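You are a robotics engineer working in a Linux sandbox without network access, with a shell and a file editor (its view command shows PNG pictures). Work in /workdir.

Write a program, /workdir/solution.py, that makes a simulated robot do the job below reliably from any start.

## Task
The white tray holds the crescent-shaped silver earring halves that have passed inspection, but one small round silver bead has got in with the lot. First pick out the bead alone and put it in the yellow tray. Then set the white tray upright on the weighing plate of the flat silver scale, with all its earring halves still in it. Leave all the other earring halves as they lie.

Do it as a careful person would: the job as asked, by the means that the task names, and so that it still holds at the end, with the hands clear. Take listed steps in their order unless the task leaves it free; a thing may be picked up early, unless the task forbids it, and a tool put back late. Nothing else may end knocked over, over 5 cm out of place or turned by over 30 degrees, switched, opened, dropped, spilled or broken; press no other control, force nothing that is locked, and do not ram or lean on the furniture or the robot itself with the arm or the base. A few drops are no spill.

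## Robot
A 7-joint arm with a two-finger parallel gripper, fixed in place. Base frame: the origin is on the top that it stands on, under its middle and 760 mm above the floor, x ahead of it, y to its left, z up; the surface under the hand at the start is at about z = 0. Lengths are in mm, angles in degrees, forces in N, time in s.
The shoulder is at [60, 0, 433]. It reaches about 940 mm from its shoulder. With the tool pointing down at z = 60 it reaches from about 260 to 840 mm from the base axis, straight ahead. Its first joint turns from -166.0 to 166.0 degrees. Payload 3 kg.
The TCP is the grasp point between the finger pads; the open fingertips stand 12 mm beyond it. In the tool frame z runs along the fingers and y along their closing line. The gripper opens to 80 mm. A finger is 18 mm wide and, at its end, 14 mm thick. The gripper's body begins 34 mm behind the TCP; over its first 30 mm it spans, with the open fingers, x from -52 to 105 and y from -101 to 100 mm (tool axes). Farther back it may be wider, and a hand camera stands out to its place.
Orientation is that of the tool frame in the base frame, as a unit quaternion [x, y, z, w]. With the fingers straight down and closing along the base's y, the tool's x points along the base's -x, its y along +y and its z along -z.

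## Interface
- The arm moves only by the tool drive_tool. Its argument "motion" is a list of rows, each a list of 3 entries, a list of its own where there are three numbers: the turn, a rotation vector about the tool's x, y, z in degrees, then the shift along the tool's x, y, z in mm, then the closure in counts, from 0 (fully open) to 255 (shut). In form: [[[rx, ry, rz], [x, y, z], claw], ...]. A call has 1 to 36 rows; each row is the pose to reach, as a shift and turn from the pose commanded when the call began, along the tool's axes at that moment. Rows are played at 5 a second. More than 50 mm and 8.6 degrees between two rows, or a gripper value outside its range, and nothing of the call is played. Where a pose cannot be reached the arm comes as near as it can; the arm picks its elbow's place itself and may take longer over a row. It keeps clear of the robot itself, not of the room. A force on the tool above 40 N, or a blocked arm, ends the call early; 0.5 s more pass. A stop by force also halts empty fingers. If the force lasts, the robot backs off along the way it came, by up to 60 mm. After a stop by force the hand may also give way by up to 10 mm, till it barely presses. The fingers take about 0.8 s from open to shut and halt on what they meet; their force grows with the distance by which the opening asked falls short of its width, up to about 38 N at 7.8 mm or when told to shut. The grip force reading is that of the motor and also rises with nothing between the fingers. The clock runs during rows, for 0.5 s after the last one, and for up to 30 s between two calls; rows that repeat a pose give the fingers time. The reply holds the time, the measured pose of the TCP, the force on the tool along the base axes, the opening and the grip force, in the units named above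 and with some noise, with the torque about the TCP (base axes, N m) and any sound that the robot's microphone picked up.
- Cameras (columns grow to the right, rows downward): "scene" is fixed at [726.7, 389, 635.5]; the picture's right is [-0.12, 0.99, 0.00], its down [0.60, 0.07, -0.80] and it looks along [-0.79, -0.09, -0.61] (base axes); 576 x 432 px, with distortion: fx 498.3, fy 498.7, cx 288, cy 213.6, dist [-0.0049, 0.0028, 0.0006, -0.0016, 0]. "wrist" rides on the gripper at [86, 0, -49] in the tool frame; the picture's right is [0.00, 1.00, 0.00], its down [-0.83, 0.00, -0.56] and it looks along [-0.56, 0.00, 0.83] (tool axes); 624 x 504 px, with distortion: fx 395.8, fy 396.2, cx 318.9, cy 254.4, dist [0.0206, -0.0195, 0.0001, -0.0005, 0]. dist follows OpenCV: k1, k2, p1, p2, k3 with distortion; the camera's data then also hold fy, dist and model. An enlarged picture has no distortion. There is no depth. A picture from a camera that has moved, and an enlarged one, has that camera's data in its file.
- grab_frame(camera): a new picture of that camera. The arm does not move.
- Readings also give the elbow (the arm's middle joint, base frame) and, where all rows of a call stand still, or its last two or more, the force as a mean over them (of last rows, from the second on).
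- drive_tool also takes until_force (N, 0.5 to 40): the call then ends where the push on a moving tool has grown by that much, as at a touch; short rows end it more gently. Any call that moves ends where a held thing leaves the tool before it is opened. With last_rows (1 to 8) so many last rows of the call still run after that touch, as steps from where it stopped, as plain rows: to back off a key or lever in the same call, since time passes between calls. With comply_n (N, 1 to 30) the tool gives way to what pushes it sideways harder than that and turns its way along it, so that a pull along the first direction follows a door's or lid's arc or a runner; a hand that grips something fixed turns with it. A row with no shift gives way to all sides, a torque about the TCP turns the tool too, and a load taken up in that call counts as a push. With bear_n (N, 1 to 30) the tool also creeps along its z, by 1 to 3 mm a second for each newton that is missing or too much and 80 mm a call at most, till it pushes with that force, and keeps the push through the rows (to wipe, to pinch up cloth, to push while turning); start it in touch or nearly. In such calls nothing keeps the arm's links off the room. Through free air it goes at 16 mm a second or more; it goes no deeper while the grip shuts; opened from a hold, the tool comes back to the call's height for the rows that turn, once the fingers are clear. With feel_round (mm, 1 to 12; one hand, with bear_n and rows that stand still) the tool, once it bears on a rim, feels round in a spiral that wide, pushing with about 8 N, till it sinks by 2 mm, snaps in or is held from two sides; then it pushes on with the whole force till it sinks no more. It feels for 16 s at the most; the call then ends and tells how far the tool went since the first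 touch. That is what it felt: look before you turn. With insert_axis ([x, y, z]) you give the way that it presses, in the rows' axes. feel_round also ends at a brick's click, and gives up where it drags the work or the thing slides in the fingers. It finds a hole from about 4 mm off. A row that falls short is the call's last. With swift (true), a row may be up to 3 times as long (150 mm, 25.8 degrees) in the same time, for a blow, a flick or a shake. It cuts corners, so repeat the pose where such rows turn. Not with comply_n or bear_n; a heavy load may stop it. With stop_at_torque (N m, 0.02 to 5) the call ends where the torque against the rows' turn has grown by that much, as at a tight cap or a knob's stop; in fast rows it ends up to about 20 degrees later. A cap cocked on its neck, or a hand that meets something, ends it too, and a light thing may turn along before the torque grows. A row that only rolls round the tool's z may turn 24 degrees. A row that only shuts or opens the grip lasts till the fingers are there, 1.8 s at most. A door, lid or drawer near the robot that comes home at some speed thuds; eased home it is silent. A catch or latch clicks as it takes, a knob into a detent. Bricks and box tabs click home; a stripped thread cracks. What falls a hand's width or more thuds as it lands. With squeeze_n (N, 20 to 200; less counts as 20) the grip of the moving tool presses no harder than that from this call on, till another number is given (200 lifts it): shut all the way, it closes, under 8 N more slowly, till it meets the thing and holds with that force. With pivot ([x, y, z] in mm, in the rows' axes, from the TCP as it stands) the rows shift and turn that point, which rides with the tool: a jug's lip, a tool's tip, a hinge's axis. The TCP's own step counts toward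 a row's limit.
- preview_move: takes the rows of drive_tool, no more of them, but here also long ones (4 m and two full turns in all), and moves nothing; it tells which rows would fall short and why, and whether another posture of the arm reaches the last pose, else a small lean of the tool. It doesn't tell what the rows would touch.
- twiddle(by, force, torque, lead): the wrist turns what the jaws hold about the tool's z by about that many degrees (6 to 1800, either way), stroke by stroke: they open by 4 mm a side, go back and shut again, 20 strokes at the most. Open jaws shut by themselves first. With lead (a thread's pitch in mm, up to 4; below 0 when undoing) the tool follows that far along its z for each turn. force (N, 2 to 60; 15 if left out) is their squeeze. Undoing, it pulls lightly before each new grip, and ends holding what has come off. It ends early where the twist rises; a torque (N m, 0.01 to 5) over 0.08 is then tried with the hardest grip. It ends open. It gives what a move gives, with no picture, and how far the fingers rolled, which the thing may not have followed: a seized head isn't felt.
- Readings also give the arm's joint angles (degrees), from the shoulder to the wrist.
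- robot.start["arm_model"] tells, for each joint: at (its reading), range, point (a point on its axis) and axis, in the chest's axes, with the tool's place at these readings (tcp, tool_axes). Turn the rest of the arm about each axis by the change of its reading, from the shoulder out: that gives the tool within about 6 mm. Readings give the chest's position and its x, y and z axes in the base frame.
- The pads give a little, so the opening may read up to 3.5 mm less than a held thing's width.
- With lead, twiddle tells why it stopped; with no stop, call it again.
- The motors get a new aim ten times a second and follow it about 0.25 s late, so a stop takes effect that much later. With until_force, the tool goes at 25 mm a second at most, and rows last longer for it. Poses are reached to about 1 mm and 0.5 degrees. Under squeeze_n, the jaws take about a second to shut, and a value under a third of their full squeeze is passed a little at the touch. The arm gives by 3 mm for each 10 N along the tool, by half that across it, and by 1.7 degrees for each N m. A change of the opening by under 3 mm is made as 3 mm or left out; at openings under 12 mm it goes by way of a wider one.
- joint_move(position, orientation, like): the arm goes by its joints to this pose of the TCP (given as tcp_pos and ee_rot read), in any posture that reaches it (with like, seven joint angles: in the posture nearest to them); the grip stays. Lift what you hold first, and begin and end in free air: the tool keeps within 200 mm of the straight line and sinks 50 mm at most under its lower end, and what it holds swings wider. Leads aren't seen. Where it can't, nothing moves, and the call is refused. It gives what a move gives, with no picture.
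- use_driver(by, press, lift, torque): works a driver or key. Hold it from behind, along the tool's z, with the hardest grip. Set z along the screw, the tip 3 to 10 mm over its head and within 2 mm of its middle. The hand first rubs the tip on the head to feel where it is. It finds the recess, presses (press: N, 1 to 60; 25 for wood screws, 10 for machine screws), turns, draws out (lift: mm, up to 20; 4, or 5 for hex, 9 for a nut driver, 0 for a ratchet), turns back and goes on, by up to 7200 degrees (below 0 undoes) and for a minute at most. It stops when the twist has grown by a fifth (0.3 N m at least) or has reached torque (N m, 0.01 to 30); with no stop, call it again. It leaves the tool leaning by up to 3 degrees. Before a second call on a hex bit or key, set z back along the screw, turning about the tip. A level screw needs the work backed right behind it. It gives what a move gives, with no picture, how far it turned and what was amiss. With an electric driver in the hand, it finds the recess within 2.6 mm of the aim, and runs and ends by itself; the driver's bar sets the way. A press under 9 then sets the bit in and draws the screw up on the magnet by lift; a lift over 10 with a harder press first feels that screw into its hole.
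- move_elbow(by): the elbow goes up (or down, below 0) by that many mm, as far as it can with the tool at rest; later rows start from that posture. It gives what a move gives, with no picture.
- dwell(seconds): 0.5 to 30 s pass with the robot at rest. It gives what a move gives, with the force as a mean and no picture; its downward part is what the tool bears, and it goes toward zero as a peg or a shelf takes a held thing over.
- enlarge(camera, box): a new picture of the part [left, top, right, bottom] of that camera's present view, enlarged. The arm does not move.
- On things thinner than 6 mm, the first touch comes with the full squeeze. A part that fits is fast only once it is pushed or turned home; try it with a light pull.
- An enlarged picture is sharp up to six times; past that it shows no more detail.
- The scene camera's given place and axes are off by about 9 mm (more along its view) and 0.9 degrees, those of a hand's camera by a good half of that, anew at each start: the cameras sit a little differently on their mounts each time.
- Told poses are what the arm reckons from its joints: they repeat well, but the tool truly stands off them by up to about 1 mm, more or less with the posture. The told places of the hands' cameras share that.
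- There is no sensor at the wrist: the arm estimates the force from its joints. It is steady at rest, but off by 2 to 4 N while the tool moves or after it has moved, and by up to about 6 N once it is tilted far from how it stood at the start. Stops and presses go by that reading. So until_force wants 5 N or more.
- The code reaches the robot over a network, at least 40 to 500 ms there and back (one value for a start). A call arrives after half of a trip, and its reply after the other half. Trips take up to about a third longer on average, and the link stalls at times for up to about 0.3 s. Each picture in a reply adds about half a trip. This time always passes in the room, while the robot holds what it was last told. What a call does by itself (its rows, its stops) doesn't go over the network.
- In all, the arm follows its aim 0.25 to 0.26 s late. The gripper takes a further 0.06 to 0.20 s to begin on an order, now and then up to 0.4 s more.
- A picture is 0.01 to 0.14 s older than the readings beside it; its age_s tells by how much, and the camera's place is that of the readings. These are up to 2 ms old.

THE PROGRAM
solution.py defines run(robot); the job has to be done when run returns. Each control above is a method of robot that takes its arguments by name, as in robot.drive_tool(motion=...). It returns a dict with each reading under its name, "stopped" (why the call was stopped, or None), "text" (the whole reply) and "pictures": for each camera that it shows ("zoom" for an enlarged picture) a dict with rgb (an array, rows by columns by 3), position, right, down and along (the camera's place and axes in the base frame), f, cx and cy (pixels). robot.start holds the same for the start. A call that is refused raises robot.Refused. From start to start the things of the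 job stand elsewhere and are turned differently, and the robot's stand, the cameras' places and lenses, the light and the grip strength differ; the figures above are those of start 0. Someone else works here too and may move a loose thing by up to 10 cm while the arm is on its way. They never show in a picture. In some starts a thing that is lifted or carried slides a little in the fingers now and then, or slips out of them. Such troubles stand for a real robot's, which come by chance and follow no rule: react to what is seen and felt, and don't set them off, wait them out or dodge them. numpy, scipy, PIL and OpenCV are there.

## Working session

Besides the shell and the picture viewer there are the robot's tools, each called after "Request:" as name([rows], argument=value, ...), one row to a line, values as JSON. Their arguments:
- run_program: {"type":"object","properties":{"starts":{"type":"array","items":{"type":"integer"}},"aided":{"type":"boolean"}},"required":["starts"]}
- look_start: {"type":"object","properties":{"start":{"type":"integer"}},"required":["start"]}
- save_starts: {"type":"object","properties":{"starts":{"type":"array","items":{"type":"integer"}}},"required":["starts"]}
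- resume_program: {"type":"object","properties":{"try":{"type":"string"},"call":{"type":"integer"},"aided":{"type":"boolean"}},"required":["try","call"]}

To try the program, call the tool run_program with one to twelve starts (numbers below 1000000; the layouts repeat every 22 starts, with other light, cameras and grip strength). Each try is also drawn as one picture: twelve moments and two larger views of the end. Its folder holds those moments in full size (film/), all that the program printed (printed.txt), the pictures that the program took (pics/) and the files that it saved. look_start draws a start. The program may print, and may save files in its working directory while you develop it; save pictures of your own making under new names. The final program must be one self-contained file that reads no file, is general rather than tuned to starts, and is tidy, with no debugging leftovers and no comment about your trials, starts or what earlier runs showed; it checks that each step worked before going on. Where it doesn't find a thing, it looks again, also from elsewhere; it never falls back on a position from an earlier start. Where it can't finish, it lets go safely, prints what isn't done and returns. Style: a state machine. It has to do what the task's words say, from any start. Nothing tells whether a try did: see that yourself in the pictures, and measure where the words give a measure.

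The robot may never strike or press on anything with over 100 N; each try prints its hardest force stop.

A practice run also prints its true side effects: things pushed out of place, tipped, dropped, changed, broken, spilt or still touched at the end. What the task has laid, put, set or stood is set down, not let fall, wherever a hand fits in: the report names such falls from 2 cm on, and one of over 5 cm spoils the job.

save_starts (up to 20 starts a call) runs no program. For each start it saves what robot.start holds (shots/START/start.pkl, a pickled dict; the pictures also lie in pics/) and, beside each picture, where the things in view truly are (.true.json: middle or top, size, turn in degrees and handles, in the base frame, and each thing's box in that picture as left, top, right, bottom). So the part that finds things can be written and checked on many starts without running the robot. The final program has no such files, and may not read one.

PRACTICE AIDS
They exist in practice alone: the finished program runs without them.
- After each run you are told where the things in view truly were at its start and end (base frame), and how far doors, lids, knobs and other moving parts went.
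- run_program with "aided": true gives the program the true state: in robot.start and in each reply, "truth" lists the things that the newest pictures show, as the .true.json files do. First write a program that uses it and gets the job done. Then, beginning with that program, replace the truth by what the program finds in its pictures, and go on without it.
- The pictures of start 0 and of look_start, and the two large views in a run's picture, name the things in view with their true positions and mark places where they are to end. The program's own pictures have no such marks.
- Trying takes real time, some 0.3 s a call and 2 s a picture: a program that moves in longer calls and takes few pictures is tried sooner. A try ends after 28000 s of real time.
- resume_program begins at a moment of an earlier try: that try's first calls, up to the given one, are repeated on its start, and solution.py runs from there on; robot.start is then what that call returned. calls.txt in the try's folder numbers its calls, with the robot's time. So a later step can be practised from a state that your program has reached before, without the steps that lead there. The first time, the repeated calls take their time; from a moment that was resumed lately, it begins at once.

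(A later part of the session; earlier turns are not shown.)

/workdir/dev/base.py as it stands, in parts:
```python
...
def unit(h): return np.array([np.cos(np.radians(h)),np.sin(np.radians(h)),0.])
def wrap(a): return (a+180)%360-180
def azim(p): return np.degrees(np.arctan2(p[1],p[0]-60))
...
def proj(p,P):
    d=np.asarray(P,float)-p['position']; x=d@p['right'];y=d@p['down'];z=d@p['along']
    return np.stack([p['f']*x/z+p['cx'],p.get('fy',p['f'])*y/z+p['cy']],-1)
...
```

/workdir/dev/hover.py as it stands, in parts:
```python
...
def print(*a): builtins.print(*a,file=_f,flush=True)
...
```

View /tmp/a.png

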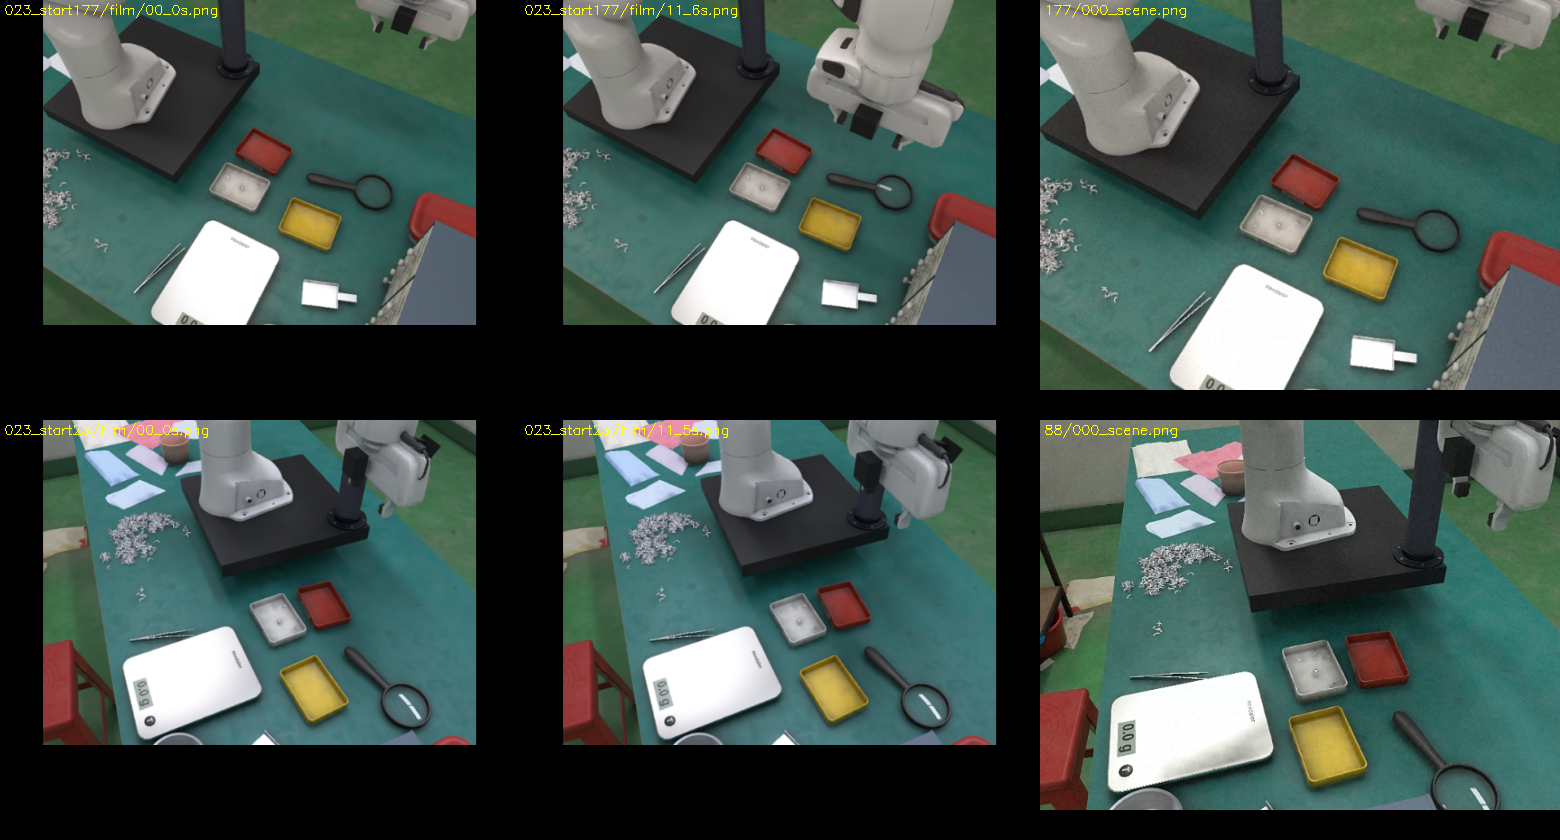

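```bash
cd /workdir; ls; ls dev; cat dev/base.py; cat dev/aided.py
```

```text
dev
pics
runs
shots
solution.py
start0
aided.py
base.py
carry.py
halftest.py
hold.py
hover.py
lg.sh
lookup.py
mont.py
pinch.py
pinch2.py
reach.py
show.py
span.py
tilttest.py
untangle.py
untangle2.py
import numpy as np, cv2, pickle
from scipy.spatial.transform import Rotation as Rot
Z=np.array([0,0,1.]);SH=np.array([60.,0,0])
def unit(h): return np.array([np.cos(np.radians(h)),np.sin(np.radians(h)),0.])
def wrap(a): return (a+180)%360-180
def azim(p): return np.degrees(np.arctan2(p[1],p[0]-60))
def down(h):
    x=unit(h);z=-Z;return np.stack([x,np.cross(z,x),z],1)
def counts(w): return int(np.clip(round(255*(1-w/80)),0,255))
def proj(p,P):
    d=np.asarray(P,float)-p['position']; x=d@p['right'];y=d@p['down'];z=d@p['along']
    return np.stack([p['f']*x/z+p['cx'],p.get('fy',p['f'])*y/z+p['cy']],-1)
class Arm:
    def __init__(s,robot):
        s.r=robot;s.last=robot.start;s.claw=0;s.log=[];s.truth={}
        s.note(robot.start,'start')
    def note(s,rep,tag):
        if 'tcp_pos' in rep: s.last=rep
        for t in rep.get('truth',[]) or []:
            if t['name']=='silver bead' and t['centre'][2]>100 and t['centre'][1]**2+t['centre'][0]**2>600**2: continue
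            s.truth[t['name']]=t
        if rep.get('pictures'): s.log.append((tag,rep,s.last,dict(s.truth)))
        return rep
    @property
    def p(s): return np.array(s.last['tcp_pos'],float)
    @property
    def R(s): return Rot.from_quat(s.last['ee_rot']).as_matrix()
    @property
    def heading(s): return np.degrees(np.arctan2(s.R[1,0],s.R[0,0]))
    def rows(s,p,h,step=35,astep=8,arc=False):
        p0,R0,h0=s.p,s.R,s.heading
        a0,a1=azim(p0),azim(p)
        t0=180+a0-h0; t0+=360*round((s.last['joint angles'][6]-t0)/360)
        t1=wrap(180+a1-h+45)-45
        dh=(a1-a0)-(t1-t0)
        if abs(wrap(h-h0))<3 and np.linalg.norm(p-p0)<100: dh=wrap(h-h0)
        r0,r1=np.hypot(*(p0-SH)[:2]),np.hypot(*(p-SH)[:2])
        n=int(max(1,np.ceil(np.linalg.norm(p-p0)*(1.2 if arc else 1)/step),np.ceil(abs(dh)/astep)))
        out=[]
        for k in range(1,n+1):
            t=k/n
            q=p0+(p-p0)*t
            if arc: q=SH+unit(a0+(a1-a0)*t)*(r0+(r1-r0)*t)+Z*q[2]
            out.append((q,down(h0+dh*t)))
        return out
    def go(s,p,h,w=None,step=35,astep=8,arc=False,hold=1,**kw):
        p=np.array(p,float)
        if w is not None: s.claw=counts(w)
        way=s.rows(p,h,step,astep,arc)
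        while way:
            part,way=way[:30],way[30:]
            p0,R0=s.p,s.R
            m=[[Rot.from_matrix(R0.T@R).as_rotvec(degrees=True).tolist(),(R0.T@(q-p0)).tolist(),s.claw] for q,R in part]
            if not way: m+=[m[-1]]*hold
            rep=s.note(s.r.drive_tool(motion=m,**kw),'move')
            print(rep['time_s'],'go',np.round(p,1),round(h,1),'->',rep['tcp_pos'],round(s.heading,1),np.round(rep['joint angles']).astype(int).tolist(),'F',rep['contact_force'],'w',rep['width'],rep['grip_force'],rep['stopped'])
            extra=[k for k in rep if k not in ('stopped','text','time_s','tcp_pos','ee_rot','contact_force','ft_torque','width','grip_force','joint angles','elbow','chest position','chest axes','truth','pictures',"joints allow a turn about the tool's z of")]
            if extra: print('   ',{k:rep[k] for k in extra})
            if rep['stopped'] or np.linalg.norm(s.p-part[-1][0])>6: break
        return rep
    def grip(s,w,**kw):
        s.claw=counts(w)
        rep=s.note(s.r.drive_tool(motion=[[[0,0,0],[0,0,0],s.claw]]*3,**kw),'grip')
        print(rep['time_s'],'grip',w,rep['tcp_pos'],'F',rep['contact_force'],'w',rep['width'],rep['grip_force'],rep['stopped'])
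        return rep
    def shot(s,tag,cam='wrist'):
        return s.note(s.r.grab_frame(camera=cam),tag)['pictures'][cam]
    def zoom(s,tag,pic,pts,cam='wrist'):
        uv=proj(pic,pts);H,W=pic['rgb'].shape[:2]
        lo,hi=uv.min(0),uv.max(0);c=(lo+hi)/2;k=min(1,max((hi-lo)/[W,H]));half=np.array([W,H])*k/2
        c=np.clip(c,half,[W,H]-half)
        return s.note(s.r.enlarge(camera=cam,box=[int(x) for x in (*(c-half),*(c+half))]),tag)
    def save(s): pickle.dump(s.log,open('log.pkl','wb'))
def box(c,h,l,w,zs=(0,20)):
    return np.array([c*[1,1,0]+unit(h)*a*l/2+unit(h+90)*b*w/2+Z*z for a in(-1,1) for b in(-1,1) for z in zs])
import builtins
_f=open('dbg.txt','w')
def print(*a): builtins.print(*a,file=_f,flush=True)
def run(robot):
    a=Arm(robot)
    try: job(a)
    finally: a.save()
def job(a):
    def get(n):
        T=a.truth[n];c=np.array(T.get('centre',T.get('top')),float);h=T['yaw']
        if abs(wrap(h-azim(c)))>90:h+=180
        return c*[1,1,0],h
    def tell(tag):
        print('TRUTH',tag,[(n,a.truth[n]['centre'],a.truth[n]['yaw'],a.truth[n]['tilt']) for n in('silver bead','good parts tray','bent parts tray') if n in a.truth])
    c,h=get('good parts tray');az=azim(c);u=unit(az);r=np.hypot(*(c-SH)[:2])
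    a.go(a.p*[1,1,0]+Z*max(300,a.p[2]),a.heading)
    a.go(SH+u*340+Z*320,az-170,arc=True);a.shot('over');a.shot('scene','scene');tell('over')
    c,h=get('good parts tray')
    a.go(SH+u*max(r+20,315)+Z*170,az-90,arc=True);p=a.shot('v1');a.zoom('v1z',p,box(c,h,135,105));tell('v1')
    c,h=get('good parts tray')
    a.go(SH+u*max(r+25,280)+Z*110,az-5);p=a.shot('v2');a.zoom('v2z',p,box(c,h,135,105));tell('v2')
    for att in range(4):
        for k in range(3):
            b=np.array(a.truth['silver bead']['centre'],float);h=azim(b)-5
            a.go(b*[1,1,0]+Z*48,h,22);p=a.shot('hover');a.zoom('hoverz',p,box(b,h,50,50,(9,)));tell('hover')
            if np.linalg.norm(b-a.truth['silver bead']['centre'])<2:break
        a.go(b*[1,1,0]+Z*48,h)
        a.go(b*[1,1,0]+Z*(b[2]+8.2),h,step=5,until_force=7);a.shot('low');tell('low')
        a.grip(0,squeeze_n=20);a.shot('shut')
        rep=a.go(a.p*[1,1,0]+Z*44,h,step=8);a.shot('lifted');tell('lifted')
        if a.last['width']<3:
            a.go(a.p*[1,1,0]+Z*60,h,40);a.shot('lost');a.shot('lost','scene');tell('lost');continue
        y,hy=get('bent parts tray')
        a.go(y+Z*44,azim(y)-5,step=20);a.shot('overyellow');tell('overyellow')
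        if a.last['width']<3:
            a.go(a.p*[1,1,0]+Z*100,a.heading,40);a.shot('lost');a.shot('lost','scene');tell('lost');continue
        y,hy=get('bent parts tray')
        a.go(y+Z*44,azim(y)-5,step=20)
        a.go(y+Z*12,a.heading,step=4,until_force=6);a.shot('down');tell('down')
        a.grip(22);a.go(a.p+Z*30,a.heading,step=10);a.shot('released');a.go(y+Z*110,a.heading,80);p=a.shot('yellow');a.zoom('yellowz',p,box(y,hy,135,105));tell('yellow')
        break
    s,hs=get('bench scale pan')
    a.go(s+unit(azim(s)-80)*75+Z*260,azim(s)-80);a.shot('scale')
    a.go(SH+u*max(r+25,280)+Z*110,az-5);p=a.shot('v3');c,h=get('good parts tray');a.zoom('v3z',p,box(c,h,135,105));tell('v3')
    for att in range(3):
        for k in range(3):
            c,h=get('good parts tray')
            side=unit(h+90)*np.sign(unit(h+90)@(s-c))
            g=c+side*39
            a.go(g+Z*50,h,16);a.shot('wallhover');tell('wallhover')
            if np.linalg.norm(c-get('good parts tray')[0])<2:break
        a.grip(16);a.go(g+Z*50,h)
        a.go(g+Z*17.5,h,step=5,until_force=7);a.shot('walllow')
        a.grip(0,squeeze_n=30);a.shot('wallshut');tell('wallshut')
        rep=a.go(g+Z*51,h,step=6);a.shot('traylifted');a.shot('traylifted','scene');tell('traylifted')
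        if rep['stopped']:
            a.grip(16);a.go(a.p+Z*30,a.heading);a.shot('lost');tell('lost');continue
        s,hs=get('bench scale pan')
        h2=h+wrap(hs-90-h)
        g2=s+Rot.from_euler('z',h2-h,degrees=True).apply(g-c)
        rep=a.go(g2+Z*51,h2,step=14,astep=5);a.shot('trayover');a.shot('trayover','scene');tell('trayover')
        if rep['stopped']:
            a.grip(16);a.go(a.p+Z*30,a.heading);a.shot('lost');a.shot('lost','scene');tell('lost');break
        a.go(g2+Z*30,h2,step=3,until_force=6);a.shot('traydown');tell('traydown')
        a.grip(16);a.go(a.p+Z*35,h2,step=10);a.go(s+Z*150,h2,80);p=a.shot('end');a.zoom('endz',p,box(s,h2,135,105,(18,38)));tell('end')
        a.go(s+Z*260,h2);a.shot('endhigh');a.shot('end','scene')
        break
```

```bash
cd /workdir; cat dev/carry.py; cat dev/show.py; cat dev/mont.py; cat dev/lg.sh; ls runs; nproc; free -g
```

```text
import builtins
_f=open('dbg.txt','w');_g=open('ev.txt','w')
def print(*a): builtins.print(*a,file=_f,flush=True)
def ev(*a): builtins.print(*a,file=_g,flush=True)
def run(robot):
    a=Arm(robot)
    def get(n):
        T=a.truth[n];c=np.array(T.get('centre',T.get('top')),float);h=T['yaw']
        if abs(wrap(h-azim(c)+30))>90:h+=180
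        return c*[1,1,0],h
    def halves():
        c,h=get('good parts tray');r=a.log[-1][1]
        return sorted((int(round((t['centre']-c)@unit(h))),int(round((t['centre']-c)@unit(h+90))),int(wrap(t['yaw']-h)),int(t['tilt']>90)) for t in r['truth'] if 'set-aside' in t['name'])
    def play(way,**kw):
        p0,R0=a.p,a.R
        m=[[Rot.from_matrix(R0.T@down(h)).as_rotvec(degrees=True).tolist(),(R0.T@(q-p0)).tolist(),a.claw] for q,h in way]
        rep=a.note(robot.drive_tool(motion=m,**kw),'m');print(rep['time_s'],'play',rep['tcp_pos'],rep['contact_force'],rep['width'],rep['stopped']);return rep
    c,h=get('good parts tray');u=unit(azim(c));c0,h0=c,h
    a.go(a.p*[1,1,0]+Z*max(300,a.p[2]),a.heading)
    a.go(SH+u*350+Z*200,h,22,arc=True);a.go(c+u*10+Z*100,h);a.shot('t');ev(halves())
    b=np.array(a.truth['silver bead']['centre'],float)*[1,1,0]
    a.go(b+Z*48,h);a.go(b+Z*17.2,h,step=5,until_force=9);a.grip(0,squeeze_n=20);a.go(b+Z*44,h,step=8)
    y,hy=get('bent parts tray');a.go(y+Z*44,azim(y)-5,step=20);a.go(y+Z*17.5,a.heading,step=8);a.grip(14);a.go(y+Z*60,a.heading)
    a.shot('t','scene');s,hs=get('bench scale pan');hs=h0+wrap(hs-h0+90)%180-90-90
    for k in range(ROUNDS):
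        c,h=get('good parts tray');T=a.truth['good parts tray']
        if T['tilt']>3: ev('tilted',T);break
        z0=T['centre'][2]-10;z0=18 if z0>9 else 0
        c1,h1,z1=(s,hs,18) if z0==0 else (c0,h0,0)
        arm=lambda h:SIDE*unit(h+90)*39
        g=c+arm(h)
        a.go(g+Z*(50+z0),h,12);a.go(g+Z*(17.5+z0),h,12,step=5,until_force=9);a.grip(0,squeeze_n=20)
        zt=a.p[2]-z0
        S=[0,0,.06,.2,.38,.56,.7,.8,.88,.94,.98,1,1,1,1,1,1]
        H=[0,0,0,.03,.11,.205,.3,.395,.49,.585,.68,.775,.87,.95,1,1,1]
        ZZ=[9,20,26,27,26,23,21,20.5,20.5,20.5,20.5,20.5,20.5,20.5,20.5,19,18.3]
        if z0: S=[1-x for x in S[::-1]][1:]+[1];H=[1-x for x in H[::-1]][1:]+[1];ZZ=ZZ[::-1][1:]+[0.5]
        way=[(c+(c1-c)*t+arm(h+wrap(h1-h)*w)+Z*(zt+z),h+wrap(h1-h)*w) for t,w,z in zip(S,H,ZZ)]
        rep=play(way);a.shot('t');T=a.truth['good parts tray'];o=f"{T['centre'][2]-10-a.p[2]+zt:.0f}/{T['tilt']} Fz{rep['contact_force'][2]}"
        if rep['stopped']: o+=' '+rep['stopped'][:50]
        a.grip(12);a.go(a.p*[1,1,0]+Z*75,a.heading);c,h=get('good parts tray');a.go(c+unit(azim(c))*10+Z*115,h);a.shot('t')
        ev('up  ' if z0==0 else 'back',o,halves());a.log=a.log[-1:]
import sys,pickle,cv2,numpy as np
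# usage: out cols width run:tag,tag ...
out,cols,w=sys.argv[1],int(sys.argv[2]),int(sys.argv[3]);ims=[]
for a in sys.argv[4:]:
    run,tags=a.split(':');log=pickle.load(open(f'/workdir/runs/{run}/log.pkl','rb'))
    for tag,rep,last,T in log:
        if tag in tags.split(','):
            for cam,p in rep['pictures'].items():
                x=np.ascontiguousarray(p['rgb'][...,::-1]);h=int(w*504/624)
                s=min(w/x.shape[1],h/x.shape[0]); x=cv2.resize(x,None,fx=s,fy=s,interpolation=cv2.INTER_AREA)
                c=np.zeros((h,w,3),np.uint8); c[:min(h,x.shape[0]),:x.shape[1]]=x[:h,:w]
                cv2.putText(c,f'{run} {tag}',(4,14),0,0.45,(0,255,255),1); ims.append(c)
while len(ims)%cols: ims.append(ims[0]*0)
cv2.imwrite(out,np.vstack([np.hstack(ims[i:i+cols]) for i in range(0,len(ims),cols)]))
import sys,cv2,numpy as np
out,cols,w=sys.argv[1],int(sys.argv[2]),int(sys.argv[3])
ims=[]
for f in sys.argv[4:]:
    x=cv2.imread(f); h=int(w*504/624)
    s=min(w/x.shape[1],h/x.shape[0]); x=cv2.resize(x,None,fx=s,fy=s,interpolation=cv2.INTER_AREA if s<1 else cv2.INTER_CUBIC)
    c=np.zeros((h,w,3),np.uint8); c[:x.shape[0],:x.shape[1]]=x[:h,:w]
    cv2.putText(c,'/'.join(f.split('/')[-3:]).replace('pics/','')[-34:],(4,14),0,0.45,(0,255,255),1); ims.append(c)
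while len(ims)%cols: ims.append(ims[0]*0)
cv2.imwrite(out,np.vstack([np.hstack(ims[i:i+cols]) for i in range(0,len(ims),cols)]))
grep -v "^    {" /workdir/runs/$1/dbg.txt | sed -e "s/'silver bead'/B/; s/'good parts tray'/W/; s/, ('bent parts tray.*//; s/\.0\([],]\)/\1/g; s/the force on the tool changed.*/FORCE/; s/  */ /g" | cut -c1-${2:-175}
003_start0
003_start4
004_start0
004_start4
005_start0
005_start4
005_start5
006_start1
006_start10
006_start11
006_start12
006_start2
006_start23
006_start26
006_start3
006_start6
006_start7
006_start8
006_start9
007_start3
008_start3
009_start10
009_start12
009_start6
010_start10
010_start3
010_start6
011_start10
011_start12
011_start3
011_start6
012_start2
013_start2
014_start2
015_start2
016_start12
017_start2
018_start10
018_start3
018_start6
019_start2
020_start10
020_start3
020_start6
021_start23
021_start4
021_start7
023_start177
023_start23
023_start88
024_start177
024_start23
025_start1
2
               total        used        free      shared  buff/cache   available
Mem:               3           0           3           0           0           3
Swap:              0           0           0
```

```bash
cd /workdir; python3 dev/show.py /tmp/a.png 3 620 021_start4:s0,s1,s2,s3,scale,yellow; cat dev/hover.py | head -50; python3 -c "
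import pickle
s=pickle.load(open('shots/0/start.pkl','rb'))
print(s.keys())
for k,p in s['pictures'].items(): print(k,{a:(b if a!='rgb' else b.shape) for a,b in p.items()})
print(s['arm_model'])
"; cat shots/0/pics/*scene.true.json | head -c 3000
```

```text
import builtins
_f=open('dbg.txt','w');_g=open('ev.txt','w')
def print(*a): builtins.print(*a,file=_f,flush=True)
def ev(*a): builtins.print(*a,file=_g,flush=True)
def run(robot):
    a=Arm(robot)
    def get(n):
        T=a.truth[n];c=np.array(T.get('centre',T.get('top')),float);h=T['yaw']
        if abs(wrap(h-azim(c)+30))>90:h+=180
        return c*[1,1,0],h
    def halves():
        c,h=get('good parts tray');r=a.log[-1][1]
        return sorted((int(round((t['centre']-c)@unit(h))),int(round((t['centre']-c)@unit(h+90))),int(wrap(t['yaw']-h)),int(t['tilt']>90)) for t in r['truth'] if 'set-aside' in t['name'])
    def play(way,**kw):
        p0,R0=a.p,a.R
        m=[[Rot.from_matrix(R0.T@down(h)).as_rotvec(degrees=True).tolist(),(R0.T@(q-p0)).tolist(),a.claw] for q,h in way]
        rep=a.note(robot.drive_tool(motion=m,**kw),'m');print(rep['time_s'],'play',rep['tcp_pos'],rep['contact_force'],rep['width'],rep['stopped']);return rep
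    c,h=get('good parts tray');u=unit(azim(c));c0,h0=c,h
    a.go(a.p*[1,1,0]+Z*max(300,a.p[2]),a.heading)
    a.go(SH+u*350+Z*200,h,22,arc=True);a.go(c+u*10+Z*100,h);a.shot('t');ev(halves())
    b=np.array(a.truth['silver bead']['centre'],float)*[1,1,0]
    a.go(b+Z*48,h);a.go(b+Z*17.2,h,step=5,until_force=9);a.grip(0,squeeze_n=20);a.go(b+Z*44,h,step=8)
    y,hy=get('bent parts tray');a.go(y+Z*44,azim(y)-5,step=20);a.go(y+Z*17.5,a.heading,step=8);a.grip(14);a.go(y+Z*60,a.heading)
    a.shot('t','scene');s,hs=get('bench scale pan');hs=h0+wrap(hs-h0+90)%180-90-90
    def state():
        a.shot('t');T=a.truth['good parts tray'];return f"{T['centre'][2]-10-a.p[2]+zt:.0f}/{T['tilt']}"
    for k in range(ROUNDS):
        c,h=get('good parts tray');T=a.truth['good parts tray']
        if T['tilt']>3: ev('tilted',T);break
        z0=T['centre'][2]-10;z0=18 if z0>9 else 0
        arm=lambda h:SIDE*unit(h+90)*39
        g=c+arm(h)
        a.go(g+Z*(50+z0),h,12);a.go(g+Z*(17.5+z0),h,12,step=5,until_force=9);a.grip(0,squeeze_n=20)
        zt=a.p[2]-z0;o=[]
        if z0==0:
            a.go(g+Z*(zt+23),h,step=10);a.go(s+arm(hs+45)+Z*(zt+21),hs+45,step=30);o.append('mount '+state())
        else:
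            a.go(g+Z*(zt+18+CL),h,step=10);o.append(state())
            for q,hh in ((s+unit(hs)*-25,hs+60),(s+unit(hs)*20,hs),(s+unit(hs)*-25,hs+60),(s,hs+10)):
                rep=a.go(q+arm(hh)+Z*(zt+18+CL),hh,step=25);o.append(state())
                if rep['stopped']: o.append(rep['stopped'][:40]);break
        a.go(a.p*[1,1,0]+Z*(zt+16),a.heading,step=2,until_force=7)
        a.grip(12);a.go(a.p*[1,1,0]+Z*75,a.heading);c,h=get('good parts tray');a.go(c+unit(azim(c))*10+Z*115,h);a.shot('t')
        ev(' '.join(o),halves());a.log=a.log[-1:]
dict_keys(['stopped', 'text', 'time_s', 'tcp_pos', 'ee_rot', 'contact_force', 'ft_torque', 'width', 'grip_force', 'joint angles', 'elbow', 'chest position', 'chest axes', 'pictures', 'arm_model'])
scene {'position': array([726.7, 389. , 635.5]), 'right': array([-0.1188,  0.9929,  0.    ]), 'down': array([ 0.6012,  0.072 , -0.7958]), 'along': array([-0.7902, -0.0946, -0.6055]), 'f': 498.3, 'cx': 288.0, 'cy': 213.6, 'fy': 498.7, 'dist': array([-0.0049,  0.0028,  0.0006, -0.0016,  0.    ]), 'model': 'radial', 'age_s': 0.021, 'rgb': (432, 576, 3)}
wrist {'position': array([-282.4,  518.4,  384.5]), 'right': array([-5.e-04,  1.e+00, -3.e-04]), 'down': array([8.268e-01, 6.000e-04, 5.626e-01]), 'along': array([ 0.5626,  0.    , -0.8268]), 'f': 395.8, 'cx': 318.9, 'cy': 254.4, 'fy': 396.2, 'dist': array([ 0.0206, -0.0195,  0.0001, -0.0005,  0.    ]), 'model': 'radial', 'age_s': 0.019, 'rgb': (504, 624, 3)}
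{'at': [128.81, 11.82, -12.98, 118.49, 3.46, 50.07, 113.86], 'range': [[-164.0, 164.0], [-99.0, 99.0], [-164.0, 164.0], [6.0, 174.0], [-164.0, 164.0], [-33.0, 179.0], [-209.0, 119.0]], 'point': [[60.0, 0.0, 0.0], [60.0, 0.0, 0.0], [19.4, 50.4, 309.3], [-15.4, 123.4, 292.9], [-160.5, 438.8, 109.3], [-160.5, 438.8, 109.3], [-196.1, 519.2, 2.3]], 'axis': [[0.0, 0.0, 1.0], [-0.7793, -0.6267, 0.0], [-0.1284, 0.1596, 0.9788], [-0.8971, -0.4394, -0.046], [-0.3103, 0.7008, -0.6423], [-0.9145, -0.4047, 0.0003], [0.0, -0.0007, -1.0]], 'slides': [False, False, False, False, False, False, False], 'tcp': [-196.1, 519.2, -97.7], 'tool_axes': [[-1.0, -0.0001, 0.0], [-0.0001, 1.0, -0.0007], [0.0, -0.0007, -1.0]]}
{"time_s": 0.0, "things": [{"name": "silver bead", "centre": [62.0, 318.0, 9.0], "size": [9.0, 9.0, 9.0], "yaw": 90.0, "tilt": 0, "foot_top_z": [4.0, 13.0], "box": [293, 258, 298, 263]}, {"name": "bent parts tray", "centre": [83.0, 460.0, 10.0], "size": [110.0, 80.0, 20.0], "yaw": 94.0, "tilt": 0, "foot_top_z": [0.0, 20.0], "box": [341, 254, 406, 295]}, {"name": "good parts tray", "centre": [65.0, 315.0, 10.0], "size": [110.0, 80.0, 20.0], "yaw": 93.0, "tilt": 0, "foot_top_z": [0.0, 20.0], "box": [262, 242, 324, 280]}, {"name": "bench scale pan", "top": [247.0, 384.0, 18.0], "size": [146.0, 140.0], "yaw": 92.0}, {"name": "magnifying glass", "centre": [-55.0, 520.0, 9.0], "size": [190.0, 83.0, 18.0], "yaw": 105.0, "tilt": 0, "foot_top_z": [0.0, 18.0], "handles": [[-43.0, 474.0, 9.0]], "box": [355, 212, 448, 243]}, {"name": "lid", "centre": [-45.0, 730.0, 51.0], "size": [150.0, 110.0, 17.0], "yaw": 94.0, "tilt": 0, "foot_top_z": [43.0, 60.0], "box": [471, 202, 514, 244]}, {"name": "recast drawer", "centre": [105.0, 742.0, 178.0], "handles": [[105.0, 659.0, 177.0]], "moves": "slides",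 "axis": [0.0, -1.0, 0.0], "now": 0.0, "shut_open": [0.0, 105.0], "box": [512, 183, 540, 242]}, {"name": "packing box", "centre": [-45.0, 730.0, 26.0], "size": [142.0, 102.0, 53.0], "yaw": 94.0, "tilt": 0, "foot_top_z": [0.0, 53.0], "box": [475, 231, 500, 256]}, {"name": "broken parts tray", "centre": [-40.0, 315.0, 10.0], "size": [110.0, 80.0, 20.0], "yaw": 86.0, "tilt": 0, "foot_top_z": [0.0, 20.0], "box": [269, 207, 328, 244]}, {"name": "samples drawer", "centre": [105.0, 742.0, 126.0], "handles": [[105.0, 659.0, 125.0]], "moves": "slides", "axis": [0.0, -1.0, 0.0], "now": 0.0, "shut_open": [0.0, 105.0], "box": [503, 210, 528, 267]}, {"name": "set-aside earring half", "centre": [39.0, 346.0, 5.0], "size": [13.0, 14.0, 3.0], "yaw": -50.0, "tilt": 0, "foot_top_z": [4.0, 7.0]}]}
```

View /tmp/a.png

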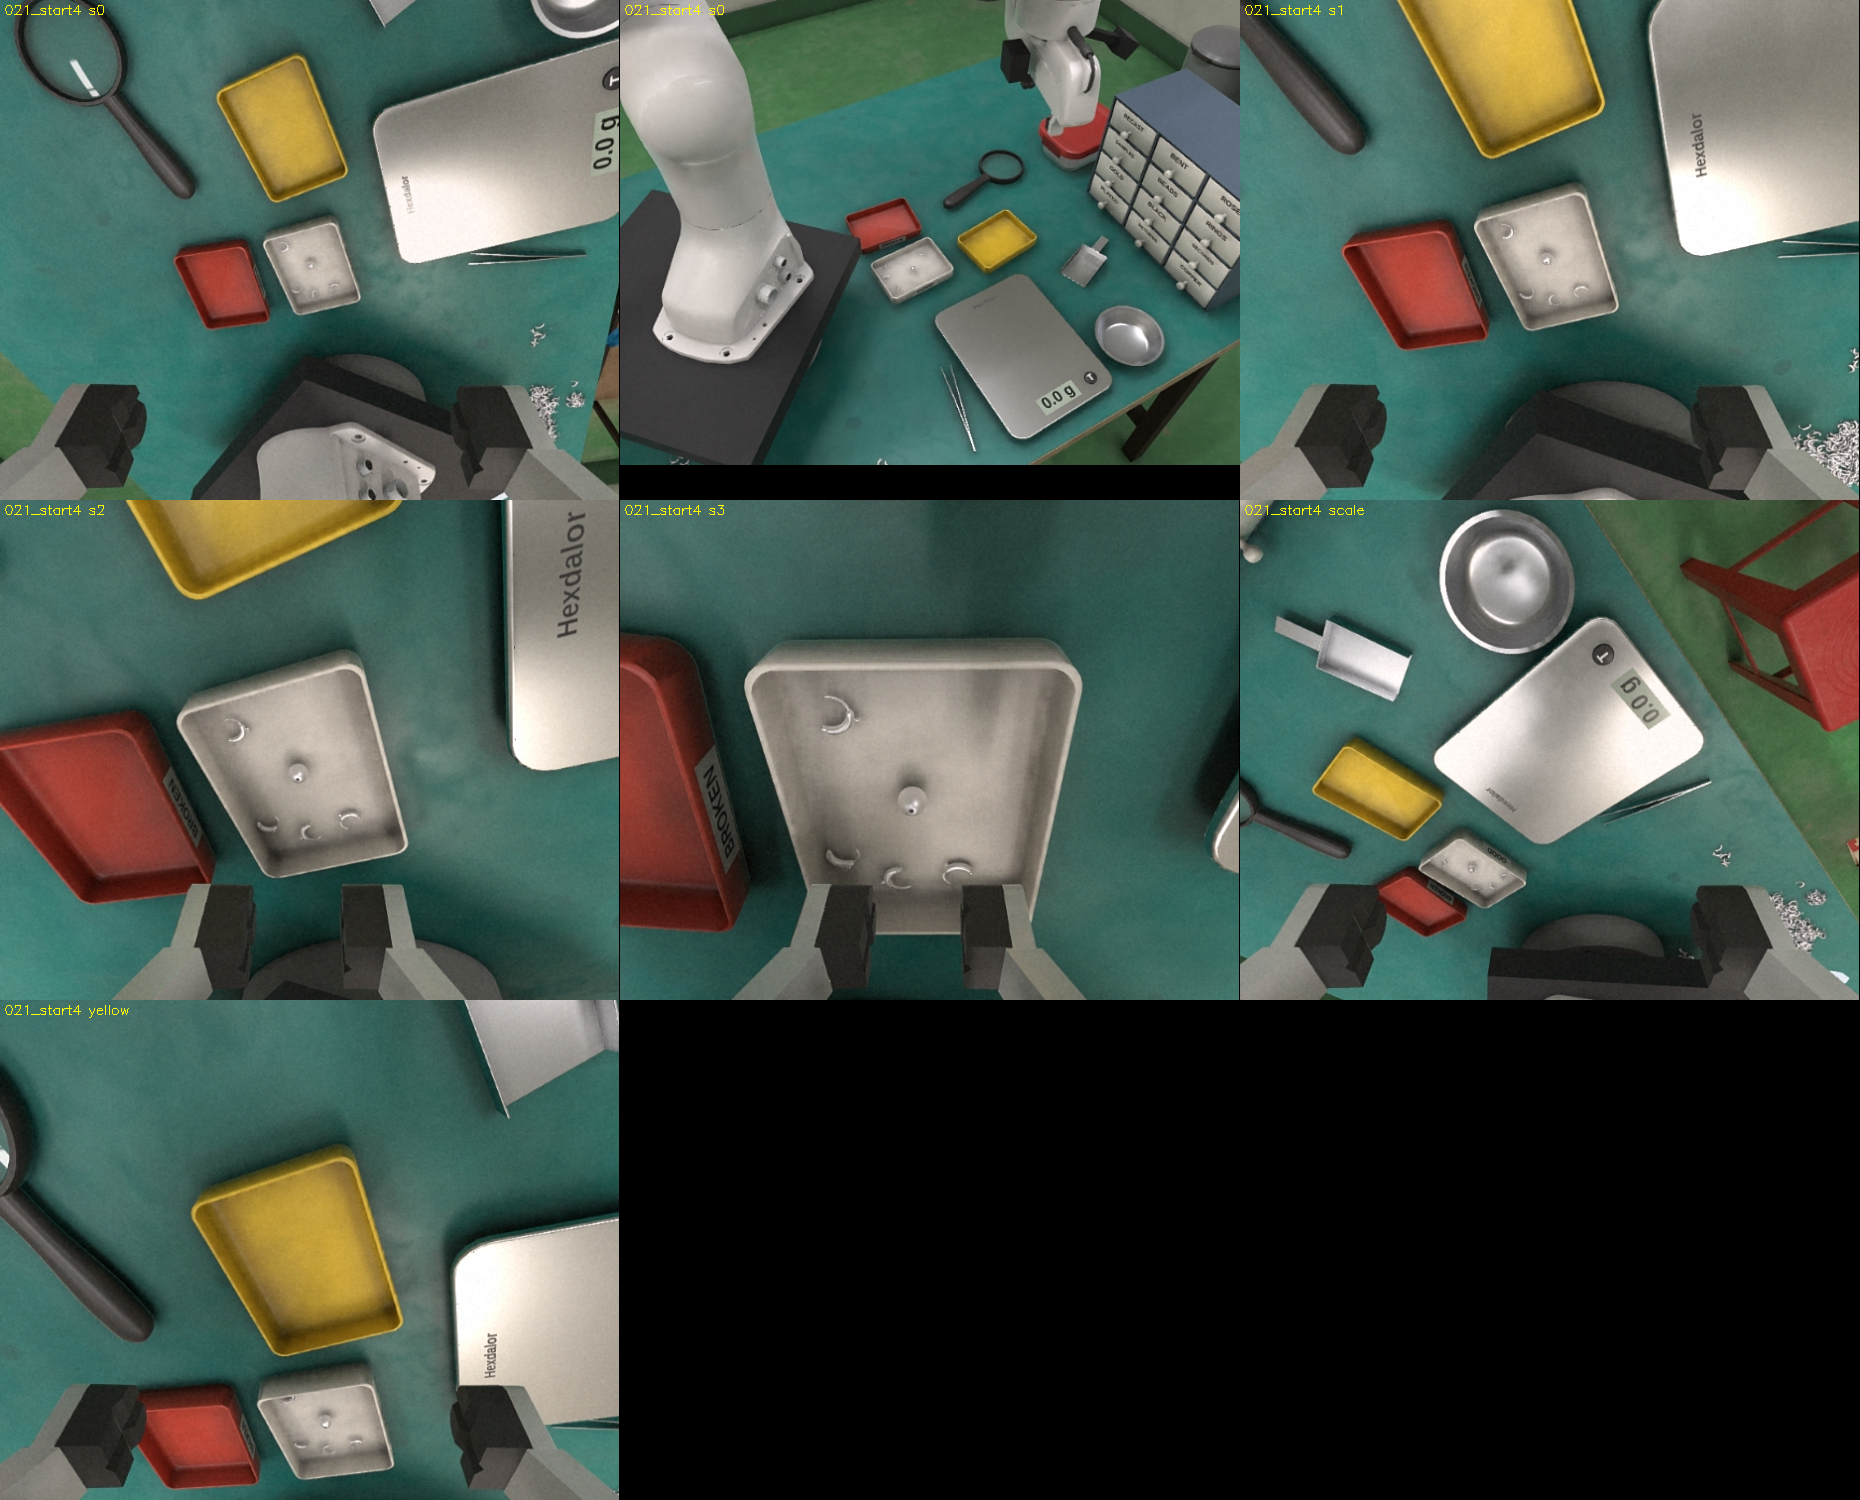

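```bash
cd /workdir; python3 dev/show.py /tmp/a.png 4 400 006_start1:end,wallshut 006_start2:end,traylifted 006_start6:end,traydown 006_start8:end,yellow 006_start9:end,lifted 005_start4:end; cat > dev/colours.py <<'E'
import pickle,json,glob,numpy as np,sys
sys.path.insert(0,'/workdir/dev')
from base import *
rows={}
for d in sorted(glob.glob('/workdir/shots/*')):
    s=pickle.load(open(d+'/start.pkl','rb'));T={t['name']:t for t in json.load(open(glob.glob(d+'/pics/*scene.true.json')[0]))['things']}
    p=s['pictures']['scene'];im=cv2.blur(p['rgb'].astype(np.float32),(5,5))
    def at(P):
        u,v=np.round(proj(p,P)).astype(int)
        return im[v,u] if 0<=u<576 and 0<=v<432 else np.full(3,np.nan)
    for n,k in(('good parts tray','W'),('bent parts tray','Y'),('broken parts tray','R'),('bench scale pan','S')):
        if n in T: rows.setdefault(k,[]).append(at(np.array(T[n].get('centre',T[n].get('top')))))
    if 'good parts tray' in T:
        W=T['good parts tray'];c=np.array(W['centre'],float);h=W['yaw']
        if abs(wrap(h-azim(c)))>90:h+=180
        rows.setdefault('M',[]).append(at(c*[1,1,0]+unit(h)*-70+unit(h+90)*-110))
for k,v in rows.items():
    v=np.array(v);S=v.sum(1)
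    print(k,len(v),'bright',np.nanpercentile(S/3,[0,5,50,95,100]).round(),'g-r',np.nanpercentile((v[:,1]-v[:,0])/S,[0,5,50,95,100]).round(3),'g-b',np.nanpercentile((v[:,1]-v[:,2])/S,[0,5,50,95,100]).round(3))
log=pickle.load(open('/workdir/runs/006_start1/log.pkl','rb'))
for tag,rep,last,T in log:
    if tag in('v2','v2z'):
        for k,p in rep['pictures'].items(): print(tag,k,{a:(b if a!='rgb' else b.shape) for a,b in p.items()})
E
python3 dev/colours.py
```

```text
W 60 bright [137. 155. 187. 222. 249.] g-r [-0.024 -0.02  -0.003  0.011  0.017] g-b [-0.011 -0.006  0.014  0.028  0.035]
Y 60 bright [110. 126. 150. 178. 206.] g-r [-0.103 -0.09  -0.068 -0.041  0.   ] g-b [0.175 0.2   0.253 0.288 0.292]
R 26 bright [ 69.  70.  87.  99. 116.] g-r [-0.416 -0.409 -0.331 -0.219 -0.088] g-b [0.011 0.021 0.04  0.056 0.058]
S 60 bright [ 84. 105. 189. 255. 255.] g-r [-0.016 -0.013  0.     0.018  0.038] g-b [-0.016 -0.004  0.006  0.033  0.04 ]
M 60 bright [ 65.  75.  92. 120. 145.] g-r [0.088 0.12  0.204 0.268 0.282] g-b [-0.017  0.002  0.028  0.043  0.053]
v2 wrist {'position': array([ 73.1, 426.9, 158.6]), 'right': array([ 0.9946, -0.1038,  0.0012]), 'down': array([-0.0865, -0.8233,  0.5609]), 'along': array([-0.0572, -0.558 , -0.8279]), 'f': 395.8, 'cx': 318.9, 'cy': 254.4, 'fy': 396.2, 'dist': array([ 0.0206, -0.0195,  0.0001, -0.0005,  0.    ]), 'model': 'radial', 'age_s': 0.037, 'rgb': (504, 624, 3)}
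v2z zoom {'position': array([ 73.1, 426.9, 158.7]), 'right': array([ 0.9946, -0.1044,  0.0012]), 'down': array([-0.087 , -0.8233,  0.5609]), 'along': array([-0.0576, -0.5579, -0.8279]), 'f': 688.4, 'cx': 339.0, 'cy': 262.5, 'age_s': 0.026, 'rgb': (503, 624, 3)}
```

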